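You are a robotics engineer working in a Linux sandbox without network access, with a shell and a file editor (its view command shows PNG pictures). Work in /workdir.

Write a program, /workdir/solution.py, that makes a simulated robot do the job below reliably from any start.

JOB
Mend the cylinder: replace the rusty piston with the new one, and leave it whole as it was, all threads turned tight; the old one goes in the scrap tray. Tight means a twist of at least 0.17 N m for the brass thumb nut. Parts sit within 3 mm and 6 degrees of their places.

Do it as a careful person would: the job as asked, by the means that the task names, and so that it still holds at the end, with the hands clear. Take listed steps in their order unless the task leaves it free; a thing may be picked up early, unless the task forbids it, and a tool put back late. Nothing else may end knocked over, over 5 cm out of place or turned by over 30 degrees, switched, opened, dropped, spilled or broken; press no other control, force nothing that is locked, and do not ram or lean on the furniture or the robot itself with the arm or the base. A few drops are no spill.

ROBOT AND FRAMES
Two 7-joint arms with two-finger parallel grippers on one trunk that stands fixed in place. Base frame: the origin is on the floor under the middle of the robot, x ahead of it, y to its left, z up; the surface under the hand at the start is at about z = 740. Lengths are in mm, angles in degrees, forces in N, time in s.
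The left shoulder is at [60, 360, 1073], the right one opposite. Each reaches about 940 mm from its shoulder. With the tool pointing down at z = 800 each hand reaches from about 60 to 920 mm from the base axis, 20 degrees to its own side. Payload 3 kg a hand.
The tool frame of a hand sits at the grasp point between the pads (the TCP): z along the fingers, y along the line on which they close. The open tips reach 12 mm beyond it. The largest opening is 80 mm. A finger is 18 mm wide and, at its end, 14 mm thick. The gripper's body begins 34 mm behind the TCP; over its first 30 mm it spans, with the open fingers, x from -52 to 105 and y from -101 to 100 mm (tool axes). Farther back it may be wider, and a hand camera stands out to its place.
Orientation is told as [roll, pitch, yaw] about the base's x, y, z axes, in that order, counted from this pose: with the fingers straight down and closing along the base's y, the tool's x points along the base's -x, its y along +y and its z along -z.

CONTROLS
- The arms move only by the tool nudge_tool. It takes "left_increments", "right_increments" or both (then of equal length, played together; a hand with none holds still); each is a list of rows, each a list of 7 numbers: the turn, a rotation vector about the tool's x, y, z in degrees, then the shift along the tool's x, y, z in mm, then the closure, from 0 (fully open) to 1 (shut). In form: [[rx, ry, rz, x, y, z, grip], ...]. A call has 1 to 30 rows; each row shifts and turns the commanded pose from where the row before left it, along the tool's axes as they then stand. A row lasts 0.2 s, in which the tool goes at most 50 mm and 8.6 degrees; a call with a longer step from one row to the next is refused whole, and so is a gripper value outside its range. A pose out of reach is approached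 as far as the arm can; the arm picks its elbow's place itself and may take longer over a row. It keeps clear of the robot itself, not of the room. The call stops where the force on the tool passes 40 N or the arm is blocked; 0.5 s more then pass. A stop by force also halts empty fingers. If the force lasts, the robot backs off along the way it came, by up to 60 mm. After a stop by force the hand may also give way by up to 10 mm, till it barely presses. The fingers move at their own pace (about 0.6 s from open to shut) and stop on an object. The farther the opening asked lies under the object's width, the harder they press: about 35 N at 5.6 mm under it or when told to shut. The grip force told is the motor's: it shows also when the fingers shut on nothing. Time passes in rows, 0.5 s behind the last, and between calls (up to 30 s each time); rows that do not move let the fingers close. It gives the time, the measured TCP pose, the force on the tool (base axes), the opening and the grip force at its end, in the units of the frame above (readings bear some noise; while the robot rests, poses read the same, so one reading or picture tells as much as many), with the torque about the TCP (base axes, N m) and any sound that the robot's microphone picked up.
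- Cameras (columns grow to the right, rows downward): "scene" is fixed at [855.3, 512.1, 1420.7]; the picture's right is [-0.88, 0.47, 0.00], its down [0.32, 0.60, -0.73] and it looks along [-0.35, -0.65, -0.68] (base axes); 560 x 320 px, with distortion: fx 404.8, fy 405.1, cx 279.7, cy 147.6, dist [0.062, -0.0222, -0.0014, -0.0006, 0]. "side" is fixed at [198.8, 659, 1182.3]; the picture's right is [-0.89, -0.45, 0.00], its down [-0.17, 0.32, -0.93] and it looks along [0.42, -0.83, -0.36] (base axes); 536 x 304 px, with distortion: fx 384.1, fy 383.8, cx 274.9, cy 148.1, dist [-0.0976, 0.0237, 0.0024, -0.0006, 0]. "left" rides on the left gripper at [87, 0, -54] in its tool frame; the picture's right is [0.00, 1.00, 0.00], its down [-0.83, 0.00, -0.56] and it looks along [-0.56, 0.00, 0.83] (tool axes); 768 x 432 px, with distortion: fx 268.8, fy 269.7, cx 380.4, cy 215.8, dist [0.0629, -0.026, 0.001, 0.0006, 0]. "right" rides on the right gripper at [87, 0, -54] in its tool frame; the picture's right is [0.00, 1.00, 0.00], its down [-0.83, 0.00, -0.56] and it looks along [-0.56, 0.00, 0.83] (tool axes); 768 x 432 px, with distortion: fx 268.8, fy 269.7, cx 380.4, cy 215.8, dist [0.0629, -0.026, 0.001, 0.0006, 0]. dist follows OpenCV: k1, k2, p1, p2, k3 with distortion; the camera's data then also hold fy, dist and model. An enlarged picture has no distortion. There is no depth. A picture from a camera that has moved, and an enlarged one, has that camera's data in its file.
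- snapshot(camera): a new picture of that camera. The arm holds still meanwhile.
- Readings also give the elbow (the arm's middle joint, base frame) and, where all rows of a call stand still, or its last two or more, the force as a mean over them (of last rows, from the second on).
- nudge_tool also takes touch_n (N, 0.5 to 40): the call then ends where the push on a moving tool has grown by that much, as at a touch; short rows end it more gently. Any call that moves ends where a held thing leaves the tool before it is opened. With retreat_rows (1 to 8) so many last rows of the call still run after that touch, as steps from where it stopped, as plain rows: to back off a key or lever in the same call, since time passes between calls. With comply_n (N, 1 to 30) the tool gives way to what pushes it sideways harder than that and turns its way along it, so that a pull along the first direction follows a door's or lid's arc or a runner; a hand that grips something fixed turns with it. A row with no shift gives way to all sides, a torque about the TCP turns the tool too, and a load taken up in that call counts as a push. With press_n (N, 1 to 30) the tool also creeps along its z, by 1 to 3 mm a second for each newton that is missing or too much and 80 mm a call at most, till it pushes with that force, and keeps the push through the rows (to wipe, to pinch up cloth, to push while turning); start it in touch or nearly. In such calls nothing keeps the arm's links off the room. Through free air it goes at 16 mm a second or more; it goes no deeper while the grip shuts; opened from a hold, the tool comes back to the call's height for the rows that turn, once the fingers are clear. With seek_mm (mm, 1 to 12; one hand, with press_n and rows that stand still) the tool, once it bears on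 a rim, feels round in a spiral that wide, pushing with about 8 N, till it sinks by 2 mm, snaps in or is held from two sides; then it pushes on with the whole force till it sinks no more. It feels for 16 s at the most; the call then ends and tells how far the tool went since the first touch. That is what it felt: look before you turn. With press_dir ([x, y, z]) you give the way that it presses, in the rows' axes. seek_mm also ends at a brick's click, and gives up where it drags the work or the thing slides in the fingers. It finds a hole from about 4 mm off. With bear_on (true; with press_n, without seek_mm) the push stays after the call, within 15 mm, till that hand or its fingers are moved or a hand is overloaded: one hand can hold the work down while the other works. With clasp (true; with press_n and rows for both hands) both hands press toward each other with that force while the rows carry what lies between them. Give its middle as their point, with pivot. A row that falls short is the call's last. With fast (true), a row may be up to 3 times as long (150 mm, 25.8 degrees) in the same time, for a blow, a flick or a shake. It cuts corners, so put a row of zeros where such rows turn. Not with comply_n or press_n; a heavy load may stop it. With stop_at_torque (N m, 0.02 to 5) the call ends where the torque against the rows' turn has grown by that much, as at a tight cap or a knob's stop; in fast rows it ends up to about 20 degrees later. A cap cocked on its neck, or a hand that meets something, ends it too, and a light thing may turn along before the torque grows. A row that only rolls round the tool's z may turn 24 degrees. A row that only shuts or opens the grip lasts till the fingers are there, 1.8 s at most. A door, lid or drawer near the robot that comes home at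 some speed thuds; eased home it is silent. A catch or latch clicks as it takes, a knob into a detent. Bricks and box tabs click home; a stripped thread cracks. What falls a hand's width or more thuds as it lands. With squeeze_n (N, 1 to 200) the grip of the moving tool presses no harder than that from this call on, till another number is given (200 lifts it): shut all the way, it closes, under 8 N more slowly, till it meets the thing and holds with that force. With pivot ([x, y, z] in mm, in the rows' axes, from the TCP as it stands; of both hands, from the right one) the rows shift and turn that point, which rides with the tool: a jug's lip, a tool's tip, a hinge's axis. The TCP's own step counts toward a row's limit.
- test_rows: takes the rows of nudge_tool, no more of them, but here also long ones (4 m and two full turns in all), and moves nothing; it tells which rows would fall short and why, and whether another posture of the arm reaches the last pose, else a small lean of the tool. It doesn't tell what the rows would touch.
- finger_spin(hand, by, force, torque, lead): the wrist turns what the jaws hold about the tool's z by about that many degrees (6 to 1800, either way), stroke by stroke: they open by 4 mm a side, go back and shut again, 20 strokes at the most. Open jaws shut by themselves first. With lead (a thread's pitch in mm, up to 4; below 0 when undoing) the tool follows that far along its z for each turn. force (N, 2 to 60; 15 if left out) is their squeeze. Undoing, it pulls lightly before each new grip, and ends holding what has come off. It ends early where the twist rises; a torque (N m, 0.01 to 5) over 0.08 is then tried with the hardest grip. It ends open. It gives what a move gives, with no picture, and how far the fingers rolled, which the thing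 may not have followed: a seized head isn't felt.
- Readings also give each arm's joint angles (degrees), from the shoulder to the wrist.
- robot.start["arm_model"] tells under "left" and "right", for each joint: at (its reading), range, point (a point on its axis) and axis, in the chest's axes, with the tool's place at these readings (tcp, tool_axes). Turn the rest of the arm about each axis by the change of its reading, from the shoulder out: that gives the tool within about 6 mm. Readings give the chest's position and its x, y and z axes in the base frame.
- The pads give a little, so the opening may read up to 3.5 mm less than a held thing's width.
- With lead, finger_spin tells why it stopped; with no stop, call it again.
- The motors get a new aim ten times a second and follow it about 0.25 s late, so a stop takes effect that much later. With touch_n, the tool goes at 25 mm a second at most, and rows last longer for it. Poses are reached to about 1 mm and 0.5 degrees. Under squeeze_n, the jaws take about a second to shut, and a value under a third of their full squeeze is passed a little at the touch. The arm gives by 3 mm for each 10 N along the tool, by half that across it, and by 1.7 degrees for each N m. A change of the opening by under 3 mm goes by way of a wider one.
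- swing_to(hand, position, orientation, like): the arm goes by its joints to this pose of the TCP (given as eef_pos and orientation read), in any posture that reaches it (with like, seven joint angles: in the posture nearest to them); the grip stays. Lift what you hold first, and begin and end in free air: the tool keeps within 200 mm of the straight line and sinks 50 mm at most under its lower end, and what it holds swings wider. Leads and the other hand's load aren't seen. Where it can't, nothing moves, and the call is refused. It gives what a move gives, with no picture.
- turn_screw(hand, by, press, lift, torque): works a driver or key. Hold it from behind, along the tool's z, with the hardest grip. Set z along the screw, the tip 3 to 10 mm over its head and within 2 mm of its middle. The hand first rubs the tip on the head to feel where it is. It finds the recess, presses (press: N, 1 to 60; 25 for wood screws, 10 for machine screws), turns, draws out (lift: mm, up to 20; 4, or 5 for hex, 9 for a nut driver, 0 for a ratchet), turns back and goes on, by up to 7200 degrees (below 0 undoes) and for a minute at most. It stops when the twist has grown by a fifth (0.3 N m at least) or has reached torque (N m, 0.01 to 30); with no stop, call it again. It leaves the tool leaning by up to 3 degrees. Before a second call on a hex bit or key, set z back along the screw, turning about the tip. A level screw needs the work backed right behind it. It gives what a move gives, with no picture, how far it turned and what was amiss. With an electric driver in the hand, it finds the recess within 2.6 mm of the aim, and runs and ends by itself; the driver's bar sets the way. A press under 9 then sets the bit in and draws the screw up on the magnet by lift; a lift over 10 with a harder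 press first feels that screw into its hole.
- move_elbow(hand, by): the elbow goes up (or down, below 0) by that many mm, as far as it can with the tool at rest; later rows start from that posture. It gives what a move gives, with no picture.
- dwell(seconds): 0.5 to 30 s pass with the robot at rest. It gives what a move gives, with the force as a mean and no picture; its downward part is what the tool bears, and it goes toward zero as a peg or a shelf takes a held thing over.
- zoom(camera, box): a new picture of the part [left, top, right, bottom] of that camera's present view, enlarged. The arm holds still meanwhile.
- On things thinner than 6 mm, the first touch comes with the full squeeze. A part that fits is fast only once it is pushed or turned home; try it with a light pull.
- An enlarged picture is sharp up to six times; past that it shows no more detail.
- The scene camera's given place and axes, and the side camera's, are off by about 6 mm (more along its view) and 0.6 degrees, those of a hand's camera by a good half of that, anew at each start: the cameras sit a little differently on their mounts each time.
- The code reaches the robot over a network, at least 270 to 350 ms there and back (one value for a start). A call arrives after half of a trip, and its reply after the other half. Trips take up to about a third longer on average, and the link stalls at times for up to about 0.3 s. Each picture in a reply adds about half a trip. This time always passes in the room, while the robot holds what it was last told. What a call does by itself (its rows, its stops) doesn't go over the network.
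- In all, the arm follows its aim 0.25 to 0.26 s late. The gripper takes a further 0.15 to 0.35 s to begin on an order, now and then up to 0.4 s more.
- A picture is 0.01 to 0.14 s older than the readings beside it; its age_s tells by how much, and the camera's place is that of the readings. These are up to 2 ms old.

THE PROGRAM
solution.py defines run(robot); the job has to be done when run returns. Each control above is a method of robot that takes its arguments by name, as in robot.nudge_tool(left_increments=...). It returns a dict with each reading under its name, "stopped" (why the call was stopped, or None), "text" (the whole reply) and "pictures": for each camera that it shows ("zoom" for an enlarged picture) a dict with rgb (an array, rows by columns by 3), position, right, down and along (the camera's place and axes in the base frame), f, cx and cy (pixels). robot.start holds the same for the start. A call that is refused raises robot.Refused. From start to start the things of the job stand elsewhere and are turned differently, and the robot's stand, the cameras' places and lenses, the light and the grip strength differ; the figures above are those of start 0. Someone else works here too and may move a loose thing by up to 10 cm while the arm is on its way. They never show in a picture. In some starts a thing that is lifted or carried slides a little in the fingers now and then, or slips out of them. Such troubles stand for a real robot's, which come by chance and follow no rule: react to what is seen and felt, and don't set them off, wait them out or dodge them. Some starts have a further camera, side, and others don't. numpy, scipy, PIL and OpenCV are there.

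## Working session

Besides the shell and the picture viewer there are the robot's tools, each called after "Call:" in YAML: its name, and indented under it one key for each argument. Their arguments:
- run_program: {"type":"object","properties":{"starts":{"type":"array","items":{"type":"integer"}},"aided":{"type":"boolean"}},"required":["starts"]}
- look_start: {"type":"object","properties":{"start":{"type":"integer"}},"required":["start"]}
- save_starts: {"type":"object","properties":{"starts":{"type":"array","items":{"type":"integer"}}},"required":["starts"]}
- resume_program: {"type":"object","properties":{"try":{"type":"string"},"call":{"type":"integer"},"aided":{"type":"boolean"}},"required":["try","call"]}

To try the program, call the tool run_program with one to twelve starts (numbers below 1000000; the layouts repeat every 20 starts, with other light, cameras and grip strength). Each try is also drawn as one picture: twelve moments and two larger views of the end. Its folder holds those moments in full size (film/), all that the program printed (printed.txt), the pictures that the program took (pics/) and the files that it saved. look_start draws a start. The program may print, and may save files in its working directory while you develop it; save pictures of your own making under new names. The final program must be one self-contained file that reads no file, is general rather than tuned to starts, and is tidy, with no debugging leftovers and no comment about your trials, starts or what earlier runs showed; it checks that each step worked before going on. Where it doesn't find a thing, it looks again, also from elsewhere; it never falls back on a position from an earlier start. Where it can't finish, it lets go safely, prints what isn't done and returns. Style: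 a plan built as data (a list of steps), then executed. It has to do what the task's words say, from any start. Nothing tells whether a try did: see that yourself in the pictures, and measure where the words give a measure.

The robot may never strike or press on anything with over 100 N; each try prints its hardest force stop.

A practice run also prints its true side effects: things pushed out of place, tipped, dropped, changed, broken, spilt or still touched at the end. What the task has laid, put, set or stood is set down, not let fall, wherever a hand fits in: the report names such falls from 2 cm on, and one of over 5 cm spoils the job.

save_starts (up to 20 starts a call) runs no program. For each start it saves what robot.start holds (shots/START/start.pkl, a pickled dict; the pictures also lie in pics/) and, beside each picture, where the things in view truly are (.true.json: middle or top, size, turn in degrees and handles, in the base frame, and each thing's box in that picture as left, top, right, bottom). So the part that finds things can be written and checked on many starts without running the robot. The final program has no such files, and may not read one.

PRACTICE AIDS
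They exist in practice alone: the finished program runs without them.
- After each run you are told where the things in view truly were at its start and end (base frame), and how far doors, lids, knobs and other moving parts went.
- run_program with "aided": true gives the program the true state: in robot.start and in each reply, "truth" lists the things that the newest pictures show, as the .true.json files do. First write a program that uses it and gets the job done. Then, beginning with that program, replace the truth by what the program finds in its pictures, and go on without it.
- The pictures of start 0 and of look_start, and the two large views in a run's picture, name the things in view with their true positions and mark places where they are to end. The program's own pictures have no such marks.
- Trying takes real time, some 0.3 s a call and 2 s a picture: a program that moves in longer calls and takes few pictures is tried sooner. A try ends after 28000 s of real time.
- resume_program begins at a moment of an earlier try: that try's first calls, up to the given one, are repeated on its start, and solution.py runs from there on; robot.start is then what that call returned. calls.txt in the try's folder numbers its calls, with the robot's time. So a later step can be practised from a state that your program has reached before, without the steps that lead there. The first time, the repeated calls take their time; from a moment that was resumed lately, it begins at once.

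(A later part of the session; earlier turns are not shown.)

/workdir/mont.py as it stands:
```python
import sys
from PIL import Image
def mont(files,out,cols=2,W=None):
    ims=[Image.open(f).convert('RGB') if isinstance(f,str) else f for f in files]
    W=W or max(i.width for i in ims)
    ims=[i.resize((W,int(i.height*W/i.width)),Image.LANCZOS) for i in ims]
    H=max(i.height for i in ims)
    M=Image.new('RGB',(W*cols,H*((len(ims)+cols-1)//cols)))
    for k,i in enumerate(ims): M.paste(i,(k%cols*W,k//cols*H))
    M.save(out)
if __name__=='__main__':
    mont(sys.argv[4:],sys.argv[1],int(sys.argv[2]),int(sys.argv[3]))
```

Call:
run_program:
  starts: [0]
  aided: true

```text
start 0: the program ran to its end; ended at 534 s after 232 calls; force stops 0; side effects: cyl nut1 is still touched; picture: runs/009_start0/film.png
truly, at the start (base frame, mm): demonstration cylinder middle [517.0, 32.0, 805.0], turned -100.0 degrees; new piston middle [601.0, 180.0, 799.0], turned 34.0 degrees; cylinder cover middle [517.0, 32.0, 841.0], turned -100.0 degrees; brass thumb nut middle [525.0, 75.0, 855.0], turned -100.0 degrees; brass thumb nut middle [510.0, -11.0, 855.0], turned -100.0 degrees; rusty piston middle [517.0, 32.0, 833.0], turned -100.0 degrees; scrap tray top [628.0, -216.0, 756.0], turned 93.0 degrees; scrap tray middle [628.0, -216.0, 767.0], turned -87.0 degrees; cylinder service board middle [555.0, 31.0, 746.0], turned -87.0 degrees
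truly, at the end (base frame, mm): demonstration cylinder middle [517.0, 32.0, 805.0], turned -100.0 degrees; new piston middle [518.0, 32.0, 833.0], turned 38.0 degrees; cylinder cover middle [517.0, 32.0, 841.0], turned -99.0 degrees; brass thumb nut middle [462.0, 209.0, 759.0], turned 144.0 degrees; brass thumb nut middle [350.0, 479.0, 1093.0], turned 166.0 degrees; rusty piston middle [623.0, -219.0, 803.0], turned -126.0 degrees; scrap tray top [628.0, -216.0, 756.0], turned 93.0 degrees; yellow light sensor middle [494.0, 719.0, 749.0], turned -15.0 degrees
-0.01 op23.9 j7 -25.6
  #219 snapshot {'camera': 'left'}
     TRUTH brass thumb nut (416.0, 105.0, 1004.0) 0 131.0
     fit_plate: 80.0 [516.11  31.39 752.  ] yaw 80.04 tilt 0.0 d [-1.07  0.22] -0.40
Setback while trying to screw on the first nut: the cylinder is not where it was last seen.
  #220 t500.8 l n17  p[549.0, 57.3, 912.1] o[-0.1, -31.2, 66.4] F[0.1, 0.3, 0.9] Tz-0.03 op23.9 j7 77.1
     carry: [509.87 -12.22 848.  ] yaw 66.97 tilt 0.0
  #221 zoom {'camera': 'left', 'box': [102, 0, 767, 198]}
     TRUTH brass thumb nut (550.0, 60.0, 907.0) 31 -130.0
     fit_plate: 80.0 None
  #222 t506.5 l n17  p[415.7, 102.9, 1009.7] o[0.1, 0.1, -35.3] F[-0.2, -0.4, 0.2] Tz0.0 op23.9 j7 -25.4
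  #223 snapshot {'camera': 'left'}
     TRUTH brass thumb nut (415.0, 103.0, 1003.0) 0 131.0
     fit_plate: 80.0 [515.98  31.15 752.  ] yaw 80.07 tilt 0.0 d [-1.2  -0.03] -0.37
Setback while trying to screw on the first nut: the cylinder is not where it was last seen.
  #224 t511.6 l n17  p[551.0, 56.9, 911.3] o[-0.2, -31.5, 66.8] F[-0.8, 0.0, -1.4] Tz-0.02 op23.9 j7 78.1
     carry: [509.87 -12.22 848.  ] yaw 66.97 tilt 0.0
  #225 zoom {'camera': 'left', 'box': [105, 0, 767, 197]}
     TRUTH brass thumb nut (552.0, 59.0, 905.0) 32 -129.0
     fit_plate: 80.0 None
  #226 t517.3 l n17  p[416.6, 104.4, 1010.3] o[-0.3, -0.1, -35.1] F[0.0, 0.7, -1.6] Tz0.01 op23.9 j7 -26.1
  #227 snapshot {'camera': 'left'}
     TRUTH brass thumb nut (416.0, 105.0, 1003.0) 0 131.0
     fit_plate: 80.0 [515.69  31.54 752.  ] yaw 79.91 tilt 0.0 d [-1.49  0.37] -0.52
Setback while trying to screw on the first nut: the cylinder is not where it was last seen.
  #228 t522.3 l n17  p[549.2, 56.7, 911.2] o[0.0, -31.5, 66.2] F[1.0, -1.7, -1.7] Tz-0.01 op23.9 j7 76.7
     carry: [509.87 -12.22 848.  ] yaw 66.97 tilt 0.0
  #229 zoom {'camera': 'left', 'box': [99, 0, 767, 199]}
     TRUTH brass thumb nut (550.0, 59.0, 906.0) 31 -130.0
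     fit_plate: 80.0 None
     fit_plate: 80.0 None
  #230 t528.1 l n17  p[416.5, 104.9, 1009.5] o[0.1, 0.3, -35.0] F[0.0, 0.2, -0.2] Tz-0.04 op23.9 j7 -25.3
  #231 snapshot {'camera': 'left'}
     fit_plate: 80.0 [515.94  30.81 752.  ] yaw 80.02 tilt 0.0 d [-1.24 -0.36] -0.41
Setback while trying to screw on the first nut: the cylinder is not where it was last seen.
While stopping: the left hand cannot bring the first nut to the mat
  #232 t533.5 l n14  p[351.6, 479.5, 1099.9] o[-0.2, 0.0, -0.4] F[0.1, 0.3, -0.5] Tz0.01 op23.9 j7 -47.4
Not done from screw on the first nut
```

```bash
cd /workdir; cut -c1-230 runs/009_start0/printed.txt | sed -n 1,130p
```

```text
STEP 0 at call 0: find the cylinder, the new piston and the tray
  #1 t3.0 r n11  p[349.7, -480.7, 1101.1] o[0.2, -0.2, 0.1] F[0.2, -0.2, 0.2] Tz-0.02 op79.9 j7 -13.5
  #2 t5.0 l n6  p[419.5, 0.5, 1099.8] o[0.2, 0.0, 0.1] F[-0.2, 0.2, 0.4] Tz-0.02 op79.9 j7 42.7
  #3 snapshot {'camera': 'left'}
     TRUTH demonstration cylinder (517.0, 32.0, 805.0) 0 -100.0
     TRUTH new piston (601.0, 180.0, 799.0) 0 34.0
     TRUTH cylinder cover (517.0, 32.0, 841.0) 0 -100.0
     TRUTH brass thumb nut (525.0, 75.0, 855.0) 0 -100.0
     TRUTH brass thumb nut (510.0, -11.0, 855.0) 0 -100.0
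     TRUTH rusty piston (517.0, 32.0, 833.0) 0 -100.0
     TRUTH cylinder service board (555.0, 31.0, 746.0) 0 -87.0
     fit_plate: 80.0 [514.81  30.67 752.  ] yaw 79.85 tilt 0.0 d [-1.19  0.67] -0.15
     fit_outline: red n1 [ 598.32 -199.95  752.  ] yaw 3.06 tilt 0.0 miss 27.86 d [-20.98  19.83   0.  ]
     fit_outline: red n1 [ 619.16 -213.78  752.  ] yaw 92.54 tilt 0.0 miss 4.61 d [-0.14  6.    0.  ]
     fit_outline: red n1 [ 619.16 -213.78  752.  ] yaw 92.54 tilt 0.0 miss 4.61 d [-0.14  6.    0.  ]
STEP 1 at call 3: calibrate the left camera
  #4 t8.9 l n5  p[472.1, 60.1, 1007.2] o[-0.3, 0.2, -36.1] F[-0.2, 1.1, 0.4] Tz0.01 op79.9 j7 -0.8
  #5 zoom {'camera': 'left', 'box': [303, 158, 468, 271]}
     TRUTH scrap tray (628.0, -216.0, 767.0) 0 -87.0
     TRUTH cylinder leaflet (861.0, 11.0, 873.0) 0 -91.0
     fit_camera: n2 [ 0.24 -0.26 -0.3 ] [-0.55 -0.76 -0.04] cyl [515.47  28.62 752.  ] yaw 79.82 tilt 0.0 miss 0.08
  #6 t12.8 l n9  p[515.0, 19.0, 916.7] o[0.0, 0.0, -100.9] F[-0.1, -0.6, 0.3] Tz-0.02 op79.9 j7 -59.0
  #7 zoom {'camera': 'left', 'box': [293, 35, 464, 350]}
     fit_camera: n4 [ 1.08  1.86 -1.65] [-0.1  -0.12 -0.1 ] cyl [517.85  31.48 752.  ] yaw 79.80 tilt 0.0 miss 0.09
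  #8 t16.9 l n9  p[529.9, 22.0, 911.2] o[0.2, -0.5, -35.6] F[-0.3, -0.2, 0.0] Tz-0.02 op79.9 j7 3.1
  #9 zoom {'camera': 'left', 'box': [225, 89, 555, 313]}
     fit_camera: n6 [ 0.43  2.22 -1.47] [ 0.04 -0.04 -0.38] cyl [517.37  31.48 752.  ] yaw 80.07 tilt 0.0 miss 0.10
  #10 t21.1 l n9  p[527.5, 36.9, 915.0] o[0.3, 0.1, 29.3] F[-0.6, 0.3, 0.2] Tz-0.02 op79.9 j7 64.1
  #11 zoom {'camera': 'left', 'box': [219, 75, 515, 326]}
     fit_camera: n8 [ 0.43  2.27 -1.41] [ 0.04 -0.06 -0.3 ] cyl [517.36  31.38 752.  ] yaw 80.05 tilt 0.0 miss 0.10
STEP 2 at call 11: calibrate the right camera
  #12 t27.4 l n18  p[350.5, 480.6, 1097.5] o[-0.6, -0.3, -0.2] F[-0.1, -0.7, -0.1] Tz0.01 op79.9 j7 -1.4
  #13 t31.3 r n15  p[477.8, -2.3, 1007.5] o[-0.1, 0.4, 40.6] F[0.1, -0.2, -0.3] Tz-0.04 op79.9 j7 1.4
  #14 zoom {'camera': 'right', 'box': [307, 142, 447, 283]}
     fit_camera: n2 [ 0.74 -0.53  1.2 ] [0.38 0.07 0.03] cyl [520.14  26.69 752.  ] yaw 80.07 tilt 0.0 miss 0.08
  #15 t34.8 r n9  p[530.8, 23.8, 914.7] o[0.0, 0.2, -25.0] F[0.4, 0.1, 0.6] Tz0.04 op79.9 j7 67.5
  #16 zoom {'camera': 'right', 'box': [219, 124, 543, 309]}
     fit_camera: n4 [5.56 0.35 2.22] [0.33 0.21 0.05] cyl [517.63  31.65 752.  ] yaw 80.07 tilt 0.0 miss 0.08
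  #17 t38.9 r n9  p[528.3, 40.4, 910.0] o[0.1, -0.1, 40.6] F[1.2, 0.5, 0.4] Tz-0.02 op79.9 j7 7.5
  #18 zoom {'camera': 'right', 'box': [203, 54, 503, 348]}
     fit_camera: n6 [ 5.12 -0.01  1.91] [0.27 0.36 0.02] cyl [517.37  31.73 752.  ] yaw 80.15 tilt 0.0 miss 0.08
  #19 t43.3 r n9  p[513.8, 42.1, 914.9] o[-0.1, 0.3, 105.6] F[1.0, 0.4, 0.4] Tz0.0 op79.9 j7 -52.2
  #20 zoom {'camera': 'right', 'box': [258, 47, 498, 351]}
     fit_camera: n8 [ 5.35 -0.43  1.86] [ 0.2   0.38 -0.45] cyl [517.12  31.94 752.  ] yaw 80.57 tilt 0.0 miss 0.10
STEP 3 at call 20: take off the first nut
  #21 t47.9 r n9  p[420.7, -49.1, 1009.9] o[0.0, -0.1, 40.5] F[-0.3, 0.7, 0.0] Tz-0.01 op79.9 j7 -4.1
  #22 snapshot {'camera': 'right'}
     TRUTH yellow light sensor (494.0, 719.0, 749.0) 0 -15.0
     fit_plate: 80.0 [517.36  32.57 752.  ] yaw 80.70 tilt 0.0 d [0.25 0.64] 0.13
     fit_outline: red n1 [ 628.52 -214.22  752.  ] yaw 93.20 tilt 0.0 miss 1.23 d [ 1.3  15.55  0.  ]
     fit_outline: red n1 [ 628.52 -214.22  752.  ] yaw 93.20 tilt 0.0 miss 1.23 d [ 1.3  15.55  0.  ]
     fit_outline: red n1 [ 628.52 -214.22  752.  ] yaw 93.20 tilt 0.0 miss 1.23 d [ 1.3  15.55  0.  ]
     best_grip: first nut -> mat: right [509.9  -11.47 863.  ] yaw 37.76 tilt 180.0
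  #23 t50.5 r n1  p[421.1, -49.4, 1009.5] o[0.1, -0.2, 40.5] F[-0.05, -0.31, 0.16] Tz0.02 op32.2 j7 -4.3
  #24 t52.3 r n4  p[511.0, -11.0, 916.9] o[0.0, 0.4, 38.1] F[0.3, -0.4, 0.2] Tz-0.01 op32.2 j7 7.8
  #25 zoom {'camera': 'right', 'box': [268, 44, 536, 300]}
     fit_plate: 80.0 [517.35  32.03 752.  ] yaw 80.60 tilt 0.0 d [0.23 0.09] 0.03
  #26 t55.9 r n11 {'touch_n': 6.0} p[509.3, -12.2, 863.4] o[0.2, -0.2, 37.6] F[0.1, -0.2, 0.3] Tz0.02 op32.2 j7 11.1
  #27 t57.0 r n1 {'touch_n': 6.0} p[509.7, -11.2, 863.5] o[0.2, -0.2, 37.6] F[0.6, 1.4, 0.7] Tz-0.03 op32.2 j7 11.2
  #28 t59.2 r n7  p[510.6, -11.6, 864.0] o[0.0, -0.1, -61.4] F[-0.5, -0.4, 0.7] Tz0.0 op32.2 j7 102.2
  #29 t60.3 r n1 {'touch_n': 6.0} p[509.9, -11.4, 862.8] o[0.0, -0.1, -61.3] F[0.3, 0.5, 0.3] Tz0.0 op32.2 j7 102.2
  #30 t65.5 r n18 {'squeeze_n': 25.0} p[509.7, -11.4, 863.6] o[0.1, 0.2, -133.0] F[2.13, 3.74, -3.52] Tz0.02 op24.2 j7 -159.6
  #31 t69.8 r n15  p[509.3, -11.7, 862.6] o[0.2, 0.2, -61.6] F[0.0, 0.1, -0.4] Tz0.03 op33.1 j7 102.1
  #32 t70.8 r n1 {'touch_n': 6.0} p[510.3, -10.9, 863.7] o[-0.2, -0.1, -61.1] F[-1.1, -0.5, 0.2] Tz-0.01 op33.1 j7 101.9
  #33 t75.4 r n17 {'squeeze_n': 25.0} p[509.7, -11.5, 864.8] o[0.4, 0.1, -133.5] F[-0.16, 0.82, -5.61] Tz0.06 op24.5 j7 -158.8
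  #34 t79.6 r n14  p[510.1, -11.3, 864.8] o[-0.1, -0.1, -61.4] F[-0.2, 0.1, 0.0] Tz0.0 op33.6 j7 102.6
  #35 t84.4 r n18 {'squeeze_n': 25.0} p[509.8, -11.6, 865.9] o[0.4, 0.0, -132.7] F[-2.43, 1.28, -2.61] Tz0.02 op24.2 j7 -160.0
  #36 t88.8 r n15  p[509.7, -11.3, 865.4] o[0.1, -0.4, -62.0] F[0.6, 0.1, 0.3] Tz-0.01 op32.9 j7 103.3
  #37 t94.3 r n18 {'squeeze_n': 25.0} p[510.0, -11.3, 866.4] o[0.2, 0.0, -132.5] F[-2.24, 1.39, -5.0] Tz0.01 op24.3 j7 -160.1
  #38 t98.5 r n15  p[510.5, -11.6, 866.8] o[-0.2, 0.0, -62.2] F[0.0, -0.6, 0.6] Tz0.01 op33.2 j7 102.6
  #39 t99.6 r n1 {'touch_n': 6.0} p[508.9, -12.2, 866.5] o[0.1, -0.5, -61.7] F[0.1, -0.2, 1.3] Tz-0.01 op33.2 j7 102.8
  #40 t100.6 r n1 {'touch_n': 6.0} p[509.6, -11.2, 865.8] o[0.2, 0.2, -62.1] F[0.3, 0.1, 0.0] Tz-0.03 op33.2 j7 102.4
  #41 t105.5 r n18 {'squeeze_n': 25.0} p[509.9, -11.4, 866.8] o[0.0, 0.1, -132.7] F[-1.26, -2.91, -5.2] Tz0.01 op24.4 j7 -159.9
  #42 t109.7 r n15  p[510.7, -11.1, 866.2] o[0.2, 0.2, -62.4] F[0.2, 0.2, 0.1] Tz0.01 op32.4 j7 103.4
  #43 t110.8 r n1 {'touch_n': 6.0} p[509.4, -11.0, 867.4] o[-0.2, -0.1, -61.8] F[0.2, 0.3, 0.5] Tz-0.03 op32.4 j7 103.2
  #44 t116.0 r n18 {'squeeze_n': 25.0} p[509.9, -11.4, 868.0] o[0.0, 0.0, -133.3] F[1.09, 0.07, -5.68] Tz0.03 op23.5 j7 -159.9
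  #45 t120.0 r n14  p[509.4, -11.5, 867.8] o[0.0, 0.1, -61.7] F[0.3, 0.4, -0.1] Tz0.0 op33.0 j7 102.7
  #46 t125.5 r n18 {'squeeze_n': 25.0} p[509.7, -11.3, 868.8] o[0.2, -0.1, -132.5] F[2.63, -0.68, -3.23] Tz0.01 op24.3 j7 -160.6
  #47 t129.7 r n15  p[509.7, -11.2, 868.9] o[-0.2, 0.2, -61.9] F[0.1, -0.1, 0.1] Tz0.02 op33.3 j7 102.6
  #48 t134.9 r n18 {'squeeze_n': 25.0} p[509.8, -10.7, 872.0] o[0.1, 0.1, -132.8] F[0.05, 0.1, -0.41] Tz0.0 op24.2 j7 -160.2
  #49 t136.6 r n4  p[509.1, -10.5, 873.0] o[0.1, 0.1, -132.8] F[0.87, -0.43, 0.16] Tz0.02 op24.2 j7 -160.2
  #50 zoom {'camera': 'right', 'box': [274, 238, 449, 412]}
     TRUTH cylinder cover (518.0, 32.0, 841.0) 0 -99.0
     TRUTH brass thumb nut (509.0, -11.0, 865.0) 0 37.0
     fit_outline: brass n1 [508.17 -11.19 856.87] yaw -132.78 tilt 2.1 miss 0.03 d [-0.71 -0.9  -1.08]
     see_grip: [-1.15  0.09 16.08] vs grip [-0.  0. 15.] turn [-0.    1.89  0.  ]
  #51 t138.9 r n4 {'touch_n': 9.0} p[509.6, -10.9, 884.4] o[0.1, 0.1, -132.8] F[-0.1, -0.2, 0.1] Tz-0.02 op24.1 j7 -161.1
  #52 t145.8 r n30  p[482.7, -136.8, 912.7] o[0.0, 0.3, 10.3] F[-0.2, -0.1, -0.1] Tz0.03 op24.1 j7 20.4
  #53 t148.1 r n7  p[479.1, -150.6, 822.6] o[0.1, 0.2, -12.8] F[0.0, 0.3, -0.2] Tz-0.02 op24.1 j7 54.5
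     carry: [ 480. -150.  752.] yaw -13.44 tilt 0.0
  #54 zoom {'camera': 'right', 'box': [276, 240, 448, 410]}
     TRUTH brass thumb nut (480.0, -151.0, 815.0) 0 157.0
     fit_outline: brass n1 [ 478.26 -150.51  807.92] yaw -12.83 tilt 1.8 miss 0.08 d [-2.02  0.34  1.29]
     see_grip: [ 0.91 -0.02 14.79] vs grip [-0.  0. 15.] turn [-0.    1.46  0.  ]
  #55 t152.2 r n13 {'touch_n': 4.0} p[483.1, -150.0, 771.6] o[0.0, 0.3, -13.8] F[0.0, -0.6, -0.7] Tz-0.04 op24.1 j7 61.3
  #56 t154.0 r n10 {'touch_n': 3.0} p[482.6, -149.9, 767.4] o[0.0, 0.4, -13.8] F[-0.7, 0.3, 0.6] Tz0.0 op24.1 j7 61.7 STOP stopped in row 4 (right hand): the force on the tool changed by as much as was asked; the commanded pose no
  #57 t155.4 r n1  p[482.7, -149.8, 767.3] o[-0.5, 0.5, -13.8] F[-0.08, -0.24, -0.13] Tz-0.01 op33.2 j7 61.8
  #58 t156.8 r n3  p[481.9, -152.4, 821.7] o[-0.4, 0.5, -13.9] F[0.6, -0.8, -1.4] Tz0.02 op33.2 j7 55.0
  #59 zoom {'camera': 'right', 'box': [311, 165, 435, 291]}
     TRUTH brass thumb nut (483.0, -150.0, 759.0) 0 156.0
     fit_outline: brass n1 [ 482.87 -149.75  752.  ] yaw -13.80 tilt 0.0 miss 0.11 d [ 2.42 -0.27  0.  ]
STEP 4 at call 59: take off the second nut
  #60 t160.5 r n11  p[421.8, -49.4, 1011.4] o[0.0, 0.0, 40.8] F[0.9, 0.2, -0.8] Tz0.02 op33.2 j7 -6.2
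  #61 snapshot {'camera': 'right'}
     fit_plate: 80.0 [517.14  32.35 752.  ] yaw 80.62 tilt 0.0 d [0.03 0.41] 0.05
     fit_outline: red n1 [ 628.12 -214.54  752.  ] yaw 93.13 tilt 0.0 miss 1.26 d [ 1.11 15.53  0.  ]
     fit_outline: red n1 [ 628.12 -214.54  752.  ] yaw 93.13 tilt 0.0 miss 1.26 d [ 1.11 15.53  0.  ]
     fit_outline: red n1 [ 628.12 -214.54  752.  ] yaw 93.13 tilt 0.0 miss 1.26 d [ 1.11 15.53  0.  ]
     best_grip: second nut -> mat: right [524.33  75.34 863.  ] yaw 43.15 tilt 180.0
  #62 t163.8 r n6  p[525.0, 75.6, 918.0] o[0.0, -0.2, 43.2] F[-0.5, 1.0, 0.3] Tz0.02 op33.2 j7 14.4
  #63 zoom {'camera': 'right', 'box': [155, 0, 488, 253]}
     fit_plate: 80.0 [519.56  30.15 752.  ] yaw 80.67 tilt 0.0 d [ 2.44 -1.78] 0.10
  #64 t167.4 r n11 {'touch_n': 6.0} p[524.6, 74.0, 862.4] o[0.0, -0.3, 43.1] F[0.9, -0.7, 0.3] Tz0.01 op33.2 j7 16.6
  #65 t168.4 r n1 {'touch_n': 6.0} p[527.4, 73.6, 864.3] o[-0.2, 0.2, 43.1] F[0.3, 0.3, -0.4] Tz0.05 op33.2 j7 16.3
  #66 t169.5 r n1 {'touch_n': 6.0} p[526.8, 73.1, 862.5] o[0.3, 0.4, 43.6] F[0.3, -0.4, 0.4] Tz0.02 op33.2 j7 15.5
  #67 t171.7 r n7  p[526.8, 73.1, 862.3] o[-0.3, 0.3, -56.8] F[0.4, -0.3, 0.1] Tz0.03 op33.2 j7 106.5
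  #68 t172.8 r n1 {'touch_n': 6.0} p[526.7, 73.3, 862.1] o[-0.1, -0.1, -56.3] F[-0.7, 1.2, 0.2] Tz0.01 op33.2 j7 106.6
  #69 t173.8 r n1 {'touch_n': 6.0} p[526.9, 74.2, 863.6] o[0.4, 0.1, -56.8] F[0.2, 0.4, -0.4] Tz0.02 op33.2 j7 107.0
  #70 t174.9 r n1 {'touch_n': 6.0} p[526.9, 74.3, 863.5] o[-0.1, -0.2, -56.8] F[0.1, 0.1, -0.4] Tz0.04 op33.2 j7 107.1
  #71 t175.9 r n1 {'touch_n': 6.0} p[525.8, 72.8, 862.1] o[0.0, -0.2, -56.8] F[-0.4, -0.6, -1.0] Tz0.0 op33.2 j7 107.1
  #72 t181.3 r n18 {'squeeze_n': 25.0} p[523.1, 73.5, 863.1] o[-0.2, -0.3, -127.8] F[-7.24, 0.14, -3.59] Tz-0.04 op23.9 j7 -157.2
  #73 t185.5 r n15  p[526.4, 72.4, 863.7] o[0.1, 0.3, -56.5] F[-0.1, 0.2, 0.8] Tz0.03 op32.8 j7 106.7
  #74 t186.5 r n1 {'touch_n': 6.0} p[526.8, 74.2, 863.5] o[-0.4, 0.0, -56.3] F[0.5, -0.1, 0.0] Tz-0.02 op32.8 j7 106.7
  #75 t191.8 r n18 {'squeeze_n': 25.0} p[523.4, 73.8, 864.3] o[0.2, -0.6, -128.0] F[-4.74, -0.41, -3.59] Tz0.02 op24.7 j7 -156.9
  #76 t195.9 r n14  p[527.1, 74.6, 864.7] o[-0.2, 0.1, -56.0] F[0.4, 0.3, 0.0] Tz0.02 op32.4 j7 106.7
  #77 t196.9 r n1 {'touch_n': 6.0} p[526.2, 72.7, 864.2] o[-0.1, 0.0, -55.8] F[0.6, 0.1, -0.3] Tz-0.03 op32.4 j7 106.5
  #78 t198.0 r n1 {'touch_n': 6.0} p[526.4, 74.0, 864.2] o[0.1, -0.4, -55.8] F[0.2, 0.7, 0.1] Tz0.0 op32.4 j7 107.0
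  #79 t202.6 r n17 {'squeeze_n': 25.0} p[523.4, 73.8, 865.1] o[-0.1, -0.2, -127.9] F[-7.45, -0.7, -3.85] Tz0.0 op24.1 j7 -157.1
  #80 t206.4 r n14  p[526.4, 72.7, 865.2] o[0.1, -0.3, -57.1] F[-0.4, -0.4, -0.2] Tz0.01 op32.8 j7 108.2
  #81 t207.5 r n1 {'touch_n': 6.0} p[527.3, 74.6, 865.0] o[-0.1, 0.1, -56.5] F[-0.4, -0.1, -0.3] Tz-0.01 op32.8 j7 107.2
```

```bash
cd /workdir; cut -c1-200 runs/009_start0/printed.txt | sed -n 145,345p | grep -v "fit_outline: red"
```

```text
  #96 t248.0 r n18 {'squeeze_n': 25.0} p[524.0, 74.4, 868.5] o[0.0, -0.4, -127.9] F[-4.79, 3.15, -4.47] Tz0.02 op24.0 j7 -157.2
  #97 t252.4 r n14  p[526.7, 73.5, 868.8] o[-0.2, 0.0, -56.4] F[0.1, 0.4, -0.3] Tz-0.01 op33.2 j7 107.1
  #98 t257.6 r n18 {'squeeze_n': 25.0} p[524.3, 74.3, 870.8] o[-0.2, -0.4, -127.7] F[-5.71, -1.43, -1.35] Tz0.01 op24.4 j7 -157.4
  #99 t259.2 r n4  p[524.6, 74.3, 872.2] o[-0.3, -0.4, -127.7] F[-6.46, -0.96, -1.94] Tz0.02 op24.4 j7 -157.5
  #100 zoom {'camera': 'right', 'box': [274, 238, 449, 412]}
     TRUTH cylinder cover (517.0, 32.0, 841.0) 0 -99.0
     TRUTH brass thumb nut (525.0, 75.0, 864.0) 1 2.0
     TRUTH rusty piston (517.0, 32.0, 833.0) 0 -99.0
     TRUTH cylinder service board (555.0, 30.0, 746.0) 0 -87.0
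     fit_outline: brass n1 [524.83  74.56 856.17] yaw -127.71 tilt 1.7 miss 0.08 d [ 0.48  0.46 -0.9 ]
     see_grip: [ 0.66  0.1  15.9 ] vs grip [-0.  0. 15.] turn [-0.    2.09  0.  ]
  #101 t261.5 r n4 {'touch_n': 9.0} p[526.3, 74.1, 883.2] o[0.0, -0.2, -128.1] F[0.4, -0.3, -0.7] Tz0.01 op24.4 j7 -157.6
  #102 t268.6 r n30  p[460.6, 210.0, 914.7] o[0.0, 0.0, 15.3] F[1.1, 0.4, 0.0] Tz-0.02 op24.4 j7 52.2
  #103 t270.2 r n4  p[458.6, 211.0, 824.4] o[0.1, -0.2, 14.9] F[-0.1, -0.2, -0.2] Tz-0.02 op24.4 j7 55.3
     carry: [460. 210. 752.] yaw 14.93 tilt 0.0
  #104 zoom {'camera': 'right', 'box': [274, 236, 449, 408]}
     TRUTH brass thumb nut (458.0, 210.0, 816.0) 1 144.0
     fit_outline: brass n1 [456.5  209.66 808.97] yaw 14.86 tilt 0.7 miss 0.07 d [-1.88 -0.66  0.93]
     see_grip: [ 2.64 -0.05 14.97] vs grip [-0.  0. 15.] turn [0.   0.71 0.  ]
  #105 t274.3 r n13 {'touch_n': 4.0} p[462.5, 210.9, 770.8] o[0.0, 1.4, 14.8] F[-0.2, 0.0, -0.3] Tz0.03 op24.4 j7 54.5
  #106 t276.0 r n9 {'touch_n': 3.0} p[462.1, 210.4, 767.5] o[0.0, 1.4, 14.8] F[0.1, 1.0, -0.7] Tz-0.01 op24.4 j7 54.6 STOP stopped in row 4 (right hand): the force on the tool changed by as much as wa
  #107 t277.8 r n1  p[463.0, 210.2, 767.4] o[-0.4, 1.8, 14.8] F[-0.2, -0.05, 0.03] Tz0.0 op33.2 j7 54.3
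  #108 t279.2 r n3  p[461.7, 209.0, 822.7] o[-0.4, 1.7, 14.8] F[-0.3, 0.3, -0.4] Tz0.0 op33.2 j7 53.5
  #109 zoom {'camera': 'right', 'box': [310, 168, 432, 292]}
     TRUTH brass thumb nut (462.0, 209.0, 759.0) 0 144.0
     fit_outline: brass n1 [461.75 209.67 752.  ] yaw 14.80 tilt 0.0 miss 0.08 d [1.89 0.02 0.  ]
STEP 5 at call 109: take off the cover
  #110 t283.2 r n13  p[426.4, -52.7, 1008.7] o[0.4, -0.4, 40.6] F[0.6, 0.9, 0.9] Tz-0.02 op33.2 j7 -6.5
  #111 snapshot {'camera': 'right'}
     fit_plate: 80.0 [517.02  32.22 752.  ] yaw 80.80 tilt 0.0 d [-2.54  2.07] 0.13
     best_grip: cover -> mat: left [519.56  30.15 849.  ] yaw -99.33 tilt 180.0
  #112 t288.2 r n15  p[348.8, -478.1, 1102.1] o[0.0, 0.0, -0.2] F[-0.3, 0.4, -0.3] Tz-0.03 op33.2 j7 -22.2
  #113 t289.6 l n1  p[350.6, 481.0, 1097.3] o[-0.3, -0.1, -0.1] F[-0.03, 0.06, 0.13] Tz-0.04 op67.9 j7 -1.0
  #114 t293.9 l n17  p[519.3, 29.1, 903.8] o[0.1, 0.1, -99.5] F[-0.9, 0.3, -0.4] Tz-0.03 op67.9 j7 -71.1
  #115 zoom {'camera': 'left', 'box': [255, 13, 506, 269]}
     fit_plate: 80.0 [517.1   31.39 752.  ] yaw 80.23 tilt 0.0 d [-2.46  1.24] -0.44
  #116 t297.5 l n11 {'touch_n': 6.0} p[516.6, 32.9, 848.2] o[-0.1, -0.3, -99.6] F[0.3, 0.3, 0.0] Tz0.01 op67.9 j7 -74.4
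  #117 t298.5 l n1 {'touch_n': 6.0} p[517.1, 31.2, 849.9] o[0.1, 0.2, -99.6] F[-0.6, 0.1, 0.3] Tz0.0 op67.9 j7 -73.6
  #118 t299.6 l n1 {'touch_n': 6.0} p[517.0, 31.1, 848.7] o[0.1, 0.2, -99.6] F[-1.1, 0.0, -1.0] Tz-0.02 op67.9 j7 -73.6
  #119 t301.5 l n1 {'squeeze_n': 200.0} p[517.0, 31.0, 848.6] o[0.1, 0.2, -100.1] F[-0.04, -0.04, 0.19] Tz0.01 op49.8 j7 -74.0
  #120 zoom {'camera': 'left', 'box': [291, 255, 466, 416]}
     fit_outline: brass n1 [517.43  31.88 828.9 ] yaw 79.92 tilt 0.7 miss 0.03 d [-0.04  0.63  1.04]
     see_grip: [ 0.95 -0.15 19.56] vs grip [ 0.33 -0.   20.6 ] turn [ 0.   -0.54  0.  ]
  #121 t307.0 l n20 {'touch_n': 9.0} p[517.3, 30.9, 907.2] o[0.0, 0.2, -100.1] F[-0.8, 0.2, -2.3] Tz0.0 op49.8 j7 -70.8
  #122 t311.6 l n19  p[480.9, 333.1, 827.9] o[-0.2, 0.2, -4.2] F[-0.4, 0.1, -2.2] Tz0.01 op49.8 j7 -15.9
     carry: [480. 330. 752.] yaw 175.91 tilt 0.0
  #123 zoom {'camera': 'left', 'box': [289, 256, 467, 419]}
     TRUTH cylinder cover (480.0, 333.0, 820.0) 0 -4.0
     TRUTH purple mini valve (628.0, 720.0, 749.0) 0 10.0
     fit_outline: brass n1 [479.44 332.31 808.62] yaw 175.80 tilt 1.1 miss 0.03 d [-0.37 -0.04  0.13]
     see_grip: [ 1.31 -0.21 19.44] vs grip [ 0.33 -0.   20.6 ] turn [ 0.   -0.81  0.  ]
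  #124 t315.6 l n13 {'touch_n': 4.0} p[479.3, 327.3, 776.7] o[0.0, -0.3, -3.7] F[0.2, -0.2, -3.0] Tz-0.02 op49.8 j7 -26.0
  #125 t317.6 l n9 {'touch_n': 3.0} p[479.8, 327.8, 772.7] o[0.0, -0.3, -3.7] F[-0.6, 0.6, -3.4] Tz0.02 op49.8 j7 -26.8 STOP stopped in row 5 (left hand): the force on the tool changed by as much as w
  #126 t319.4 l n1  p[479.8, 327.8, 772.7] o[0.0, -0.3, -3.7] F[-0.01, 0.01, -0.96] Tz0.02 op68.0 j7 -26.8
  #127 t320.8 l n3  p[480.3, 329.2, 827.5] o[0.0, -0.4, -3.7] F[0.3, -0.3, 0.2] Tz0.0 op68.0 j7 -14.6
  #128 zoom {'camera': 'left', 'box': [266, 66, 486, 349]}
     TRUTH cylinder cover (479.0, 328.0, 765.0) 0 -3.0
     fit_outline: brass n1 [479.69 327.31 752.  ] yaw 176.30 tilt 0.0 miss 0.09 d [ 0.11 -0.51  0.  ]
     fit_plate: 58.0 [479.62 327.33 752.  ] yaw 176.66 tilt 0.0 d [-0.07  0.03] 0.36
STEP 6 at call 128: put the rusty piston in the tray
  #129 t324.7 l n12  p[415.1, 105.8, 1011.0] o[-0.2, 0.5, -36.0] F[1.0, 0.0, 0.2] Tz0.01 op68.0 j7 6.3
  #130 snapshot {'camera': 'left'}
     fit_plate: 80.0 [516.   31.6 752. ] yaw 80.09 tilt 0.0 d [-1.1   0.21] -0.14
     best_grip: rusty piston -> tray: right [517.1   31.39 858.  ] yaw 40.57 tilt 180.0
  #131 t330.3 l n14  p[351.2, 478.7, 1100.1] o[-0.1, -0.3, 0.1] F[-0.1, -0.4, 0.6] Tz0.01 op68.0 j7 7.4
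  #132 t334.6 r n17  p[515.4, 30.5, 912.3] o[-0.1, 0.3, 40.5] F[-0.3, -1.1, 0.5] Tz0.02 op33.2 j7 12.5
  #133 zoom {'camera': 'right', 'box': [214, 0, 512, 285]}
     fit_plate: 80.0 [517.82  31.83 752.  ] yaw 80.73 tilt 0.0 d [0.73 0.44] 0.50
  #134 t338.1 r n11 {'touch_n': 6.0} p[518.9, 32.6, 857.1] o[0.0, 0.2, 41.1] F[0.0, -0.9, -1.1] Tz-0.01 op33.2 j7 14.8
  #135 t339.2 r n1 {'touch_n': 6.0} p[518.1, 31.5, 858.3] o[0.2, -0.3, 41.1] F[0.1, -1.0, 0.9] Tz0.0 op33.2 j7 14.6
  #136 t340.6 r n1 {'squeeze_n': 200.0} p[518.0, 31.5, 858.1] o[0.2, -0.3, 41.1] F[-0.23, -0.12, -0.11] Tz-0.01 op11.7 j7 14.6
  #137 t345.1 r n18 {'touch_n': 9.0} p[518.1, 30.6, 910.9] o[0.2, -0.3, 41.0] F[0.1, 0.7, -0.8] Tz0.03 op11.7 j7 11.6
  #138 t348.9 r n15  p[623.2, -217.2, 878.5] o[-0.3, -0.3, 14.2] F[-0.5, -0.4, -1.5] Tz0.03 op11.7 j7 9.9
     carry: [ 623.42 -218.31  756.  ] yaw 14.14 tilt 0.0
  #139 snapshot {'camera': 'right'}
     TRUTH rusty piston (623.0, -217.0, 854.0) 0 -126.0
  #140 t352.7 r n12 {'touch_n': 4.0} p[624.2, -219.3, 835.2] o[0.1, 0.3, 14.2] F[-0.5, 1.2, -0.7] Tz0.01 op11.7 j7 11.2
  #141 t355.1 r n11 {'touch_n': 3.0} p[624.8, -217.9, 827.9] o[0.1, 0.2, 14.2] F[0.1, -0.3, 0.1] Tz-0.01 op11.7 j7 11.6 STOP stopped in row 8 (right hand): the force on the tool changed by as much as 
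  #142 t356.6 r n1  p[623.3, -218.7, 827.9] o[0.1, 0.2, 14.2] F[-0.07, -0.01, -0.01] Tz0.0 op33.4 j7 11.6
  #143 t358.1 r n3  p[624.1, -218.9, 882.1] o[0.1, 0.1, 14.2] F[-0.4, -0.5, 0.8] Tz0.03 op33.4 j7 8.9
  #144 zoom {'camera': 'right', 'box': [279, 87, 464, 323]}
     TRUTH rusty piston (623.0, -219.0, 803.0) 0 -126.0
STEP 7 at call 144: fit the new piston
  #145 t361.7 r n11  p[422.9, -48.1, 1011.5] o[-0.2, -0.2, 40.4] F[-0.1, -0.3, -0.6] Tz0.0 op33.4 j7 -5.2
  #146 snapshot {'camera': 'right'}
     fit_plate: 80.0 [517.45  32.07 752.  ] yaw 80.75 tilt 0.0 d [-0.38  0.24] 0.02
  #147 t366.5 r n15  p[348.4, -479.5, 1100.2] o[0.3, 0.2, 0.2] F[0.1, 0.6, 0.2] Tz0.01 op33.4 j7 -22.7
  #148 t370.3 l n11  p[573.0, 228.0, 913.6] o[0.2, -0.2, -58.4] F[0.2, -0.1, -0.2] Tz0.01 op68.0 j7 -59.8
  #149 zoom {'camera': 'left', 'box': [307, 137, 451, 292]}
  #150 t372.9 l n6  p[549.5, 196.8, 916.4] o[0.0, 0.2, -18.3] F[-0.3, 0.8, 0.0] Tz0.0 op68.0 j7 -18.1
  #151 zoom {'camera': 'left', 'box': [311, 139, 447, 288]}
  #152 t375.5 l n6  p[550.9, 160.5, 915.4] o[0.0, 0.1, 21.6] F[0.6, -0.4, -0.2] Tz0.02 op68.0 j7 18.5
  #153 zoom {'camera': 'left', 'box': [311, 138, 450, 289]}
     fit_outline: blue n3 [601.34 179.14 752.69] yaw -0.00 tilt 0.0 miss 0.36 d [ 0.05 -0.    0.68]
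     best_grip: new piston -> cylinder: left [601.34 179.14 824.  ] yaw -38.47 tilt 180.0
  #154 t377.7 l n1  p[551.2, 160.2, 915.4] o[0.0, 0.1, 21.4] F[0.05, 0.27, 0.0] Tz-0.01 op34.0 j7 18.3
  #155 t380.6 l n10  p[600.1, 180.0, 877.5] o[0.0, 0.1, -38.2] F[1.4, -0.2, -0.3] Tz0.01 op34.0 j7 -42.2
  #156 zoom {'camera': 'left', 'box': [324, 122, 437, 237]}
     fit_outline: blue n1 [602.1  179.07 752.  ] yaw -0.00 tilt 0.0 miss 0.21 d [ 0.76 -0.07  0.  ]
  #157 t384.2 l n11 {'touch_n': 6.0} p[602.9, 179.2, 824.3] o[0.0, 0.1, -38.6] F[-0.4, 0.1, -0.7] Tz0.01 op34.0 j7 -46.0
  #158 t385.2 l n1 {'touch_n': 6.0} p[602.9, 179.2, 824.5] o[0.0, 0.1, -38.6] F[-0.3, 0.3, -0.8] Tz0.03 op34.0 j7 -46.0
  #159 t386.3 l n1 {'touch_n': 6.0} p[601.7, 178.1, 823.6] o[0.1, -0.3, -38.2] F[0.3, -0.6, 0.1] Tz0.02 op34.0 j7 -45.9
  #160 t387.6 l n1 {'touch_n': 6.0} p[601.8, 178.4, 823.8] o[0.0, 0.1, -38.7] F[0.4, -1.2, 0.2] Tz-0.01 op34.0 j7 -46.6
  #161 t389.2 l n1 {'squeeze_n': 200.0} p[602.4, 178.9, 823.7] o[0.0, 0.1, -38.6] F[0.14, -0.07, -0.11] Tz0.0 op11.4 j7 -46.6
  #162 zoom {'camera': 'left', 'box': [308, 150, 451, 293]}
     fit_outline: blue n1 [601.76 179.36 752.89] yaw -38.55 tilt 0.3 miss 0.11 d [-0.51  0.14  1.12]
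     see_grip: [ 0.7  -0.21 70.58] vs grip [ 0.22  0.   71.7 ] turn [ 0.    0.14 -0.  ]
  #163 t391.1 l n2 {'touch_n': 9.0} p[602.7, 179.8, 830.1] o[0.0, 0.1, -38.6] F[-0.3, 0.3, -2.1] Tz-0.01 op11.4 j7 -46.2
  #164 t393.9 l n10  p[517.1, 33.3, 970.9] o[-0.2, -0.2, -35.9] F[0.0, 0.6, -1.9] Tz0.03 op11.4 j7 -13.7
     carry: [517.82  31.83 786.  ] yaw -35.61 tilt 0.0
  #165 zoom {'camera': 'left', 'box': [257, 5, 496, 232]}
     TRUTH new piston (516.0, 33.0, 946.0) 0 37.0
     fit_plate: 80.0 [517.24  31.37 752.  ] yaw 80.42 tilt 0.0 d [-0.58 -0.47] -0.31
  #166 zoom {'camera': 'left', 'box': [307, 150, 452, 294]}
     TRUTH new piston (516.0, 33.0, 946.0) 0 38.0
     fit_outline: blue n1 [516.77  32.09 898.92] yaw -35.44 tilt 0.3 miss 0.14 d [ 0.33 -0.36 -0.69]
     see_grip: [ 0.23 -0.31 71.28] vs grip [ 0.22  0.   71.7 ] turn [-0.    0.36  0.  ]
  #167 t398.4 l n12 {'touch_n': 6.0} p[518.0, 32.9, 908.6] o[0.2, -0.1, -35.4] F[0.2, 0.5, -0.9] Tz0.01 op11.4 j7 -18.3
  #168 t399.4 l n1 {'touch_n': 6.0} p[517.4, 31.7, 911.5] o[0.2, -0.1, -35.4] F[0.2, 0.3, -0.9] Tz0.02 op11.4 j7 -17.8
  #169 t400.4 l n1 {'touch_n': 6.0} p[516.8, 32.5, 910.5] o[-0.3, -0.2, -35.9] F[0.0, -0.1, -1.8] Tz0.02 op11.4 j7 -18.9
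  #170 t401.5 l n1 {'touch_n': 6.0} p[518.1, 32.3, 910.3] o[0.2, -0.1, -35.4] F[-0.8, -0.1, -1.7] Tz0.04 op11.4 j7 -18.0
  #171 t408.3 l n30 {'touch_n': 5.0} p[517.7, 31.3, 864.9] o[0.2, -0.1, -35.4] F[-0.6, -0.3, -1.2] Tz0.01 op11.4 j7 -22.1
  #172 t410.8 l n8 {'touch_n': 5.0} p[518.3, 31.7, 857.6] o[0.2, -0.1, -35.4] F[1.4, -0.7, 0.2] Tz0.0 op11.4 j7 -22.6 STOP stopped in row 8 (left hand): the force on the tool changed by as much as was
  #173 t412.2 l n1  p[518.2, 31.7, 857.6] o[0.2, -0.1, -35.4] F[0.06, 0.16, -0.06] Tz0.03 op33.4 j7 -22.6
  #174 t413.6 l n3  p[517.4, 32.7, 909.8] o[0.2, -0.1, -35.4] F[-0.1, -0.4, 0.4] Tz-0.02 op33.4 j7 -17.8
STEP 8 at call 174: fit the cover
  #175 t415.5 l n5  p[416.5, 104.5, 1010.5] o[-0.2, -0.4, -35.8] F[-0.2, 0.3, -0.1] Tz-0.01 op33.4 j7 18.5
  #176 snapshot {'camera': 'left'}
     TRUTH new piston (518.0, 33.0, 833.0) 0 38.0
     fit_plate: 80.0 [515.36  31.37 752.  ] yaw 79.99 tilt 0.0 d [-2.47 -0.47] -0.74
     best_grip: cover -> cylinder: left [479.69 327.31 773.  ] yaw -3.34 tilt 180.0
  #177 t417.6 l n1  p[416.3, 104.8, 1010.7] o[-0.3, -0.1, -35.8] F[-0.06, -0.51, -0.15] Tz0.01 op67.7 j7 18.3
  #178 t420.8 l n12  p[481.4, 327.1, 828.5] o[0.1, -0.3, -3.3] F[0.2, -1.6, 0.5] Tz-0.02 op67.7 j7 30.4
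  #179 zoom {'camera': 'left', 'box': [271, 63, 490, 347]}
     fit_outline: brass n1 [479.76 327.27 752.  ] yaw 176.66 tilt 0.0 miss 0.09 d [ 0.08 -0.04  0.  ]
     fit_plate: 58.0 [479.69 327.28 752.  ] yaw 176.62 tilt 0.0 d [-0.07  0.01] -0.04
  #180 t424.7 l n12 {'touch_n': 6.0} p[478.1, 327.7, 773.1] o[0.1, -0.3, -3.3] F[0.0, 0.5, -0.5] Tz0.01 op67.7 j7 43.3
  #181 t425.7 l n1 {'touch_n': 6.0} p[480.6, 327.6, 772.3] o[-0.1, 0.4, -3.3] F[-0.1, 0.3, 0.0] Tz0.0 op67.7 j7 42.1
  #182 t426.8 l n1 {'touch_n': 6.0} p[480.0, 326.5, 772.9] o[-0.1, 0.4, -3.3] F[0.1, 0.6, -0.8] Tz0.01 op67.7 j7 42.2
  #183 t427.8 l n1 {'touch_n': 6.0} p[479.2, 328.0, 773.3] o[0.1, -0.4, -3.7] F[-0.1, -0.2, -0.2] Tz-0.01 op67.7 j7 42.8
  #184 t429.8 l n1 {'squeeze_n': 200.0} p[478.9, 328.1, 773.1] o[0.1, -0.3, -3.7] F[-0.43, -0.17, 0.02] Tz-0.02 op50.0 j7 42.8
  #185 zoom {'camera': 'left', 'box': [293, 257, 466, 416]}
     fit_outline: brass n1 [477.8  327.84 752.96] yaw 176.25 tilt 0.9 miss 0.03 d [-1.88 -0.22  1.14]
     see_grip: [ 1.06 -0.34 19.95] vs grip [-0.8 -0.  21.1] turn [-0.   -1.27 -0.  ]
  #186 t431.7 l n2 {'touch_n': 9.0} p[479.3, 327.9, 779.2] o[0.1, -0.3, -3.7] F[-0.2, 0.0, -2.8] Tz0.0 op50.0 j7 41.6
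  #187 t436.1 l n17  p[519.8, 32.5, 919.8] o[0.2, 0.1, -98.9] F[0.7, -0.9, -2.7] Tz0.04 op50.0 j7 -35.6
     carry: [517.82  31.83 828.  ] yaw 80.73 tilt 0.0
  #188 zoom {'camera': 'left', 'box': [263, 18, 493, 258]}
     TRUTH cylinder cover (520.0, 33.0, 912.0) 0 -98.0
     fit_plate: 80.0 [517.18  31.17 752.  ] yaw 80.44 tilt 0.0 d [-0.65 -0.66] -0.29
  #189 zoom {'camera': 'left', 'box': [290, 256, 467, 418]}
     fit_outline: brass n1 [519.81  33.8  900.07] yaw 81.15 tilt 0.4 miss 0.04 d [0.   0.09 0.13]
     see_grip: [ 1.14 -0.35 19.82] vs grip [-0.8 -0.  21.1] turn [ 0.   -0.31 -0.  ]
  #190 t439.0 l n4 {'touch_n': 6.0} p[516.6, 31.8, 905.7] o[0.0, -0.4, -99.8] F[-0.4, 0.3, -2.8] Tz-0.03 op50.0 j7 -35.4
  #191 t440.0 l n1 {'touch_n': 6.0} p[517.2, 33.0, 905.4] o[0.1, 0.1, -99.8] F[-0.6, 0.3, -2.4] Tz-0.03 op50.0 j7 -35.2
  #192 t441.1 l n1 {'touch_n': 6.0} p[517.0, 31.0, 904.8] o[0.1, 0.1, -99.3] F[0.2, 0.2, -2.9] Tz-0.01 op50.0 j7 -34.6
  #193 t442.1 l n1 {'touch_n': 6.0} p[517.9, 32.5, 904.9] o[0.1, 0.1, -99.3] F[0.1, -0.8, -2.3] Tz0.01 op50.0 j7 -34.7
  #194 t448.9 l n30 {'touch_n': 5.0} p[517.3, 32.3, 859.7] o[-0.4, 0.3, -99.3] F[-0.1, 0.5, -2.2] Tz0.04 op50.0 j7 -30.3
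  #195 t451.7 l n10 {'touch_n': 5.0} p[517.4, 31.6, 849.3] o[-0.4, 0.3, -99.3] F[-0.2, 0.4, -2.0] Tz-0.03 op50.0 j7 -28.2 STOP stopped in row 10 (left hand): the force on the tool changed by as much a
  #196 t452.9 l n1  p[517.6, 31.5, 849.4] o[-0.4, 0.3, -99.3] F[-0.18, 0.29, -0.72] Tz0.06 op67.7 j7 -28.2
  #197 t454.6 l n4  p[517.6, 32.6, 908.9] o[-0.2, 0.2, -99.4] F[0.7, 0.3, -0.1] Tz0.01 op67.7 j7 -31.4
STEP 9 at call 197: screw on the first nut
  #198 t457.1 l n8  p[415.0, 104.3, 1011.6] o[0.1, -0.2, -35.8] F[-0.2, 0.2, 0.2] Tz0.02 op67.7 j7 24.0
  #199 snapshot {'camera': 'left'}
     TRUTH new piston (518.0, 32.0, 833.0) 0 38.0
     fit_plate: 80.0 [515.94  31.57 752.  ] yaw 80.07 tilt 0.0 d [-1.24  0.4 ] -0.37
     best_grip: first nut -> cylinder: left [ 482.87 -149.75  767.  ] yaw -10.32 tilt 180.0
  #200 t459.6 l n1  p[415.2, 104.4, 1011.8] o[0.1, -0.2, -35.8] F[-0.11, 0.03, 0.14] Tz-0.03 op33.0 j7 24.0
  #201 t463.7 l n13  p[481.0, -150.6, 821.1] o[0.0, 0.2, -10.7] F[0.5, -0.2, 0.3] Tz0.02 op33.0 j7 21.2
  #202 zoom {'camera': 'left', 'box': [322, 168, 443, 290]}
     fit_outline: brass n1 [ 483.64 -150.97  752.  ] yaw -13.80 tilt 0.0 miss 0.16 d [ 0.77 -1.21  0.  ]
  #203 t467.3 l n11 {'touch_n': 6.0} p[485.6, -149.7, 767.3] o[0.1, 0.2, -10.2] F[-0.3, 0.3, -0.2] Tz-0.01 op33.0 j7 20.4
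  #204 t468.3 l n1 {'touch_n': 6.0} p[483.4, -151.3, 767.8] o[-0.1, -0.3, -10.2] F[0.3, -0.1, 0.4] Tz-0.02 op33.0 j7 20.5
  #205 t469.4 l n1 {'touch_n': 6.0} p[483.7, -151.1, 766.6] o[0.1, 0.2, -10.2] F[-0.4, -0.3, 0.4] Tz-0.03 op33.0 j7 20.6
  #206 t470.8 l n1 {'squeeze_n': 200.0} p[484.0, -151.0, 766.5] o[0.1, 0.2, -10.2] F[-0.11, -0.18, -0.02] Tz-0.02 op23.9 j7 20.5
  #207 zoom {'camera': 'left', 'box': [293, 231, 465, 401]}
     TRUTH brass thumb nut (483.0, -151.0, 759.0) 0 156.0
     fit_outline: brass n1 [ 483.54 -151.51  752.19] yaw -10.19 tilt 1.0 miss 0.04 d [ 0.03 -0.37  0.3 ]
     see_grip: [ 0.22 -0.36 14.2 ] vs grip [ 0.31  0.   14.5 ] turn [-0.    0.85  0.  ]
  #208 t472.7 l n2 {'touch_n': 9.0} p[484.0, -150.8, 772.1] o[0.1, 0.2, -10.2] F[-0.3, 0.5, -0.6] Tz0.02 op23.9 j7 20.7
  #209 t476.5 l n15  p[510.0, -12.4, 913.5] o[-0.1, 0.3, 59.0] F[0.5, -0.3, 0.1] Tz-0.04 op23.9 j7 76.5
     carry: [509.87 -12.22 848.  ] yaw 59.43 tilt 0.0
  #210 zoom {'camera': 'left', 'box': [271, 64, 504, 302]}
     TRUTH brass thumb nut (510.0, -13.0, 907.0) 0 -134.0
     fit_plate: 80.0 [517.74  31.84 752.  ] yaw 80.43 tilt 0.0 d [0.56 0.67] -0.01
  #211 zoom {'camera': 'left', 'box': [292, 232, 465, 402]}
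     fit_outline: brass n1 [463.95 -71.38 944.74] yaw 59.42 tilt 32.6 miss 0.06 d [-46.1  -58.02  45.44]
     see_grip: [ 73.82   9.71 -30.94] vs grip [ 0.31  0.   14.5 ] turn [-0.  32.3  0. ]
Setback while trying to screw on the first nut: the first nut slid in the fingers.
```

```bash
cd /workdir; cat > pv.py <<'E'
import sys,pickle,glob
from mont import mont
from PIL import Image,ImageDraw
def pics(run): return {c:(cam,p) for c,cam,p in pickle.load(open(glob.glob(f'runs/{run}*/pics.pkl')[0],'rb'))}
def show(run,calls,out='my/t.png',cols=3,W=560):
    P=pics(run); ims=[]
    for c in calls:
        im=Image.fromarray(P[c][1]['rgb']); s=W/max(im.size); im=im.resize((int(im.width*s),int(im.height*s)),Image.LANCZOS)
        b=Image.new('RGB',(W,int(W*.8))); im.thumbnail(b.size); b.paste(im); ImageDraw.Draw(b).text((4,4),str(c),fill=(255,255,0)); ims.append(b)
    mont(ims,out,cols,W)
if __name__=='__main__': show(sys.argv[1],[int(a) for a in sys.argv[2:]])
E
python3 pv.py 009 50 54 63 207 211 25
```

```text
(no output)
```

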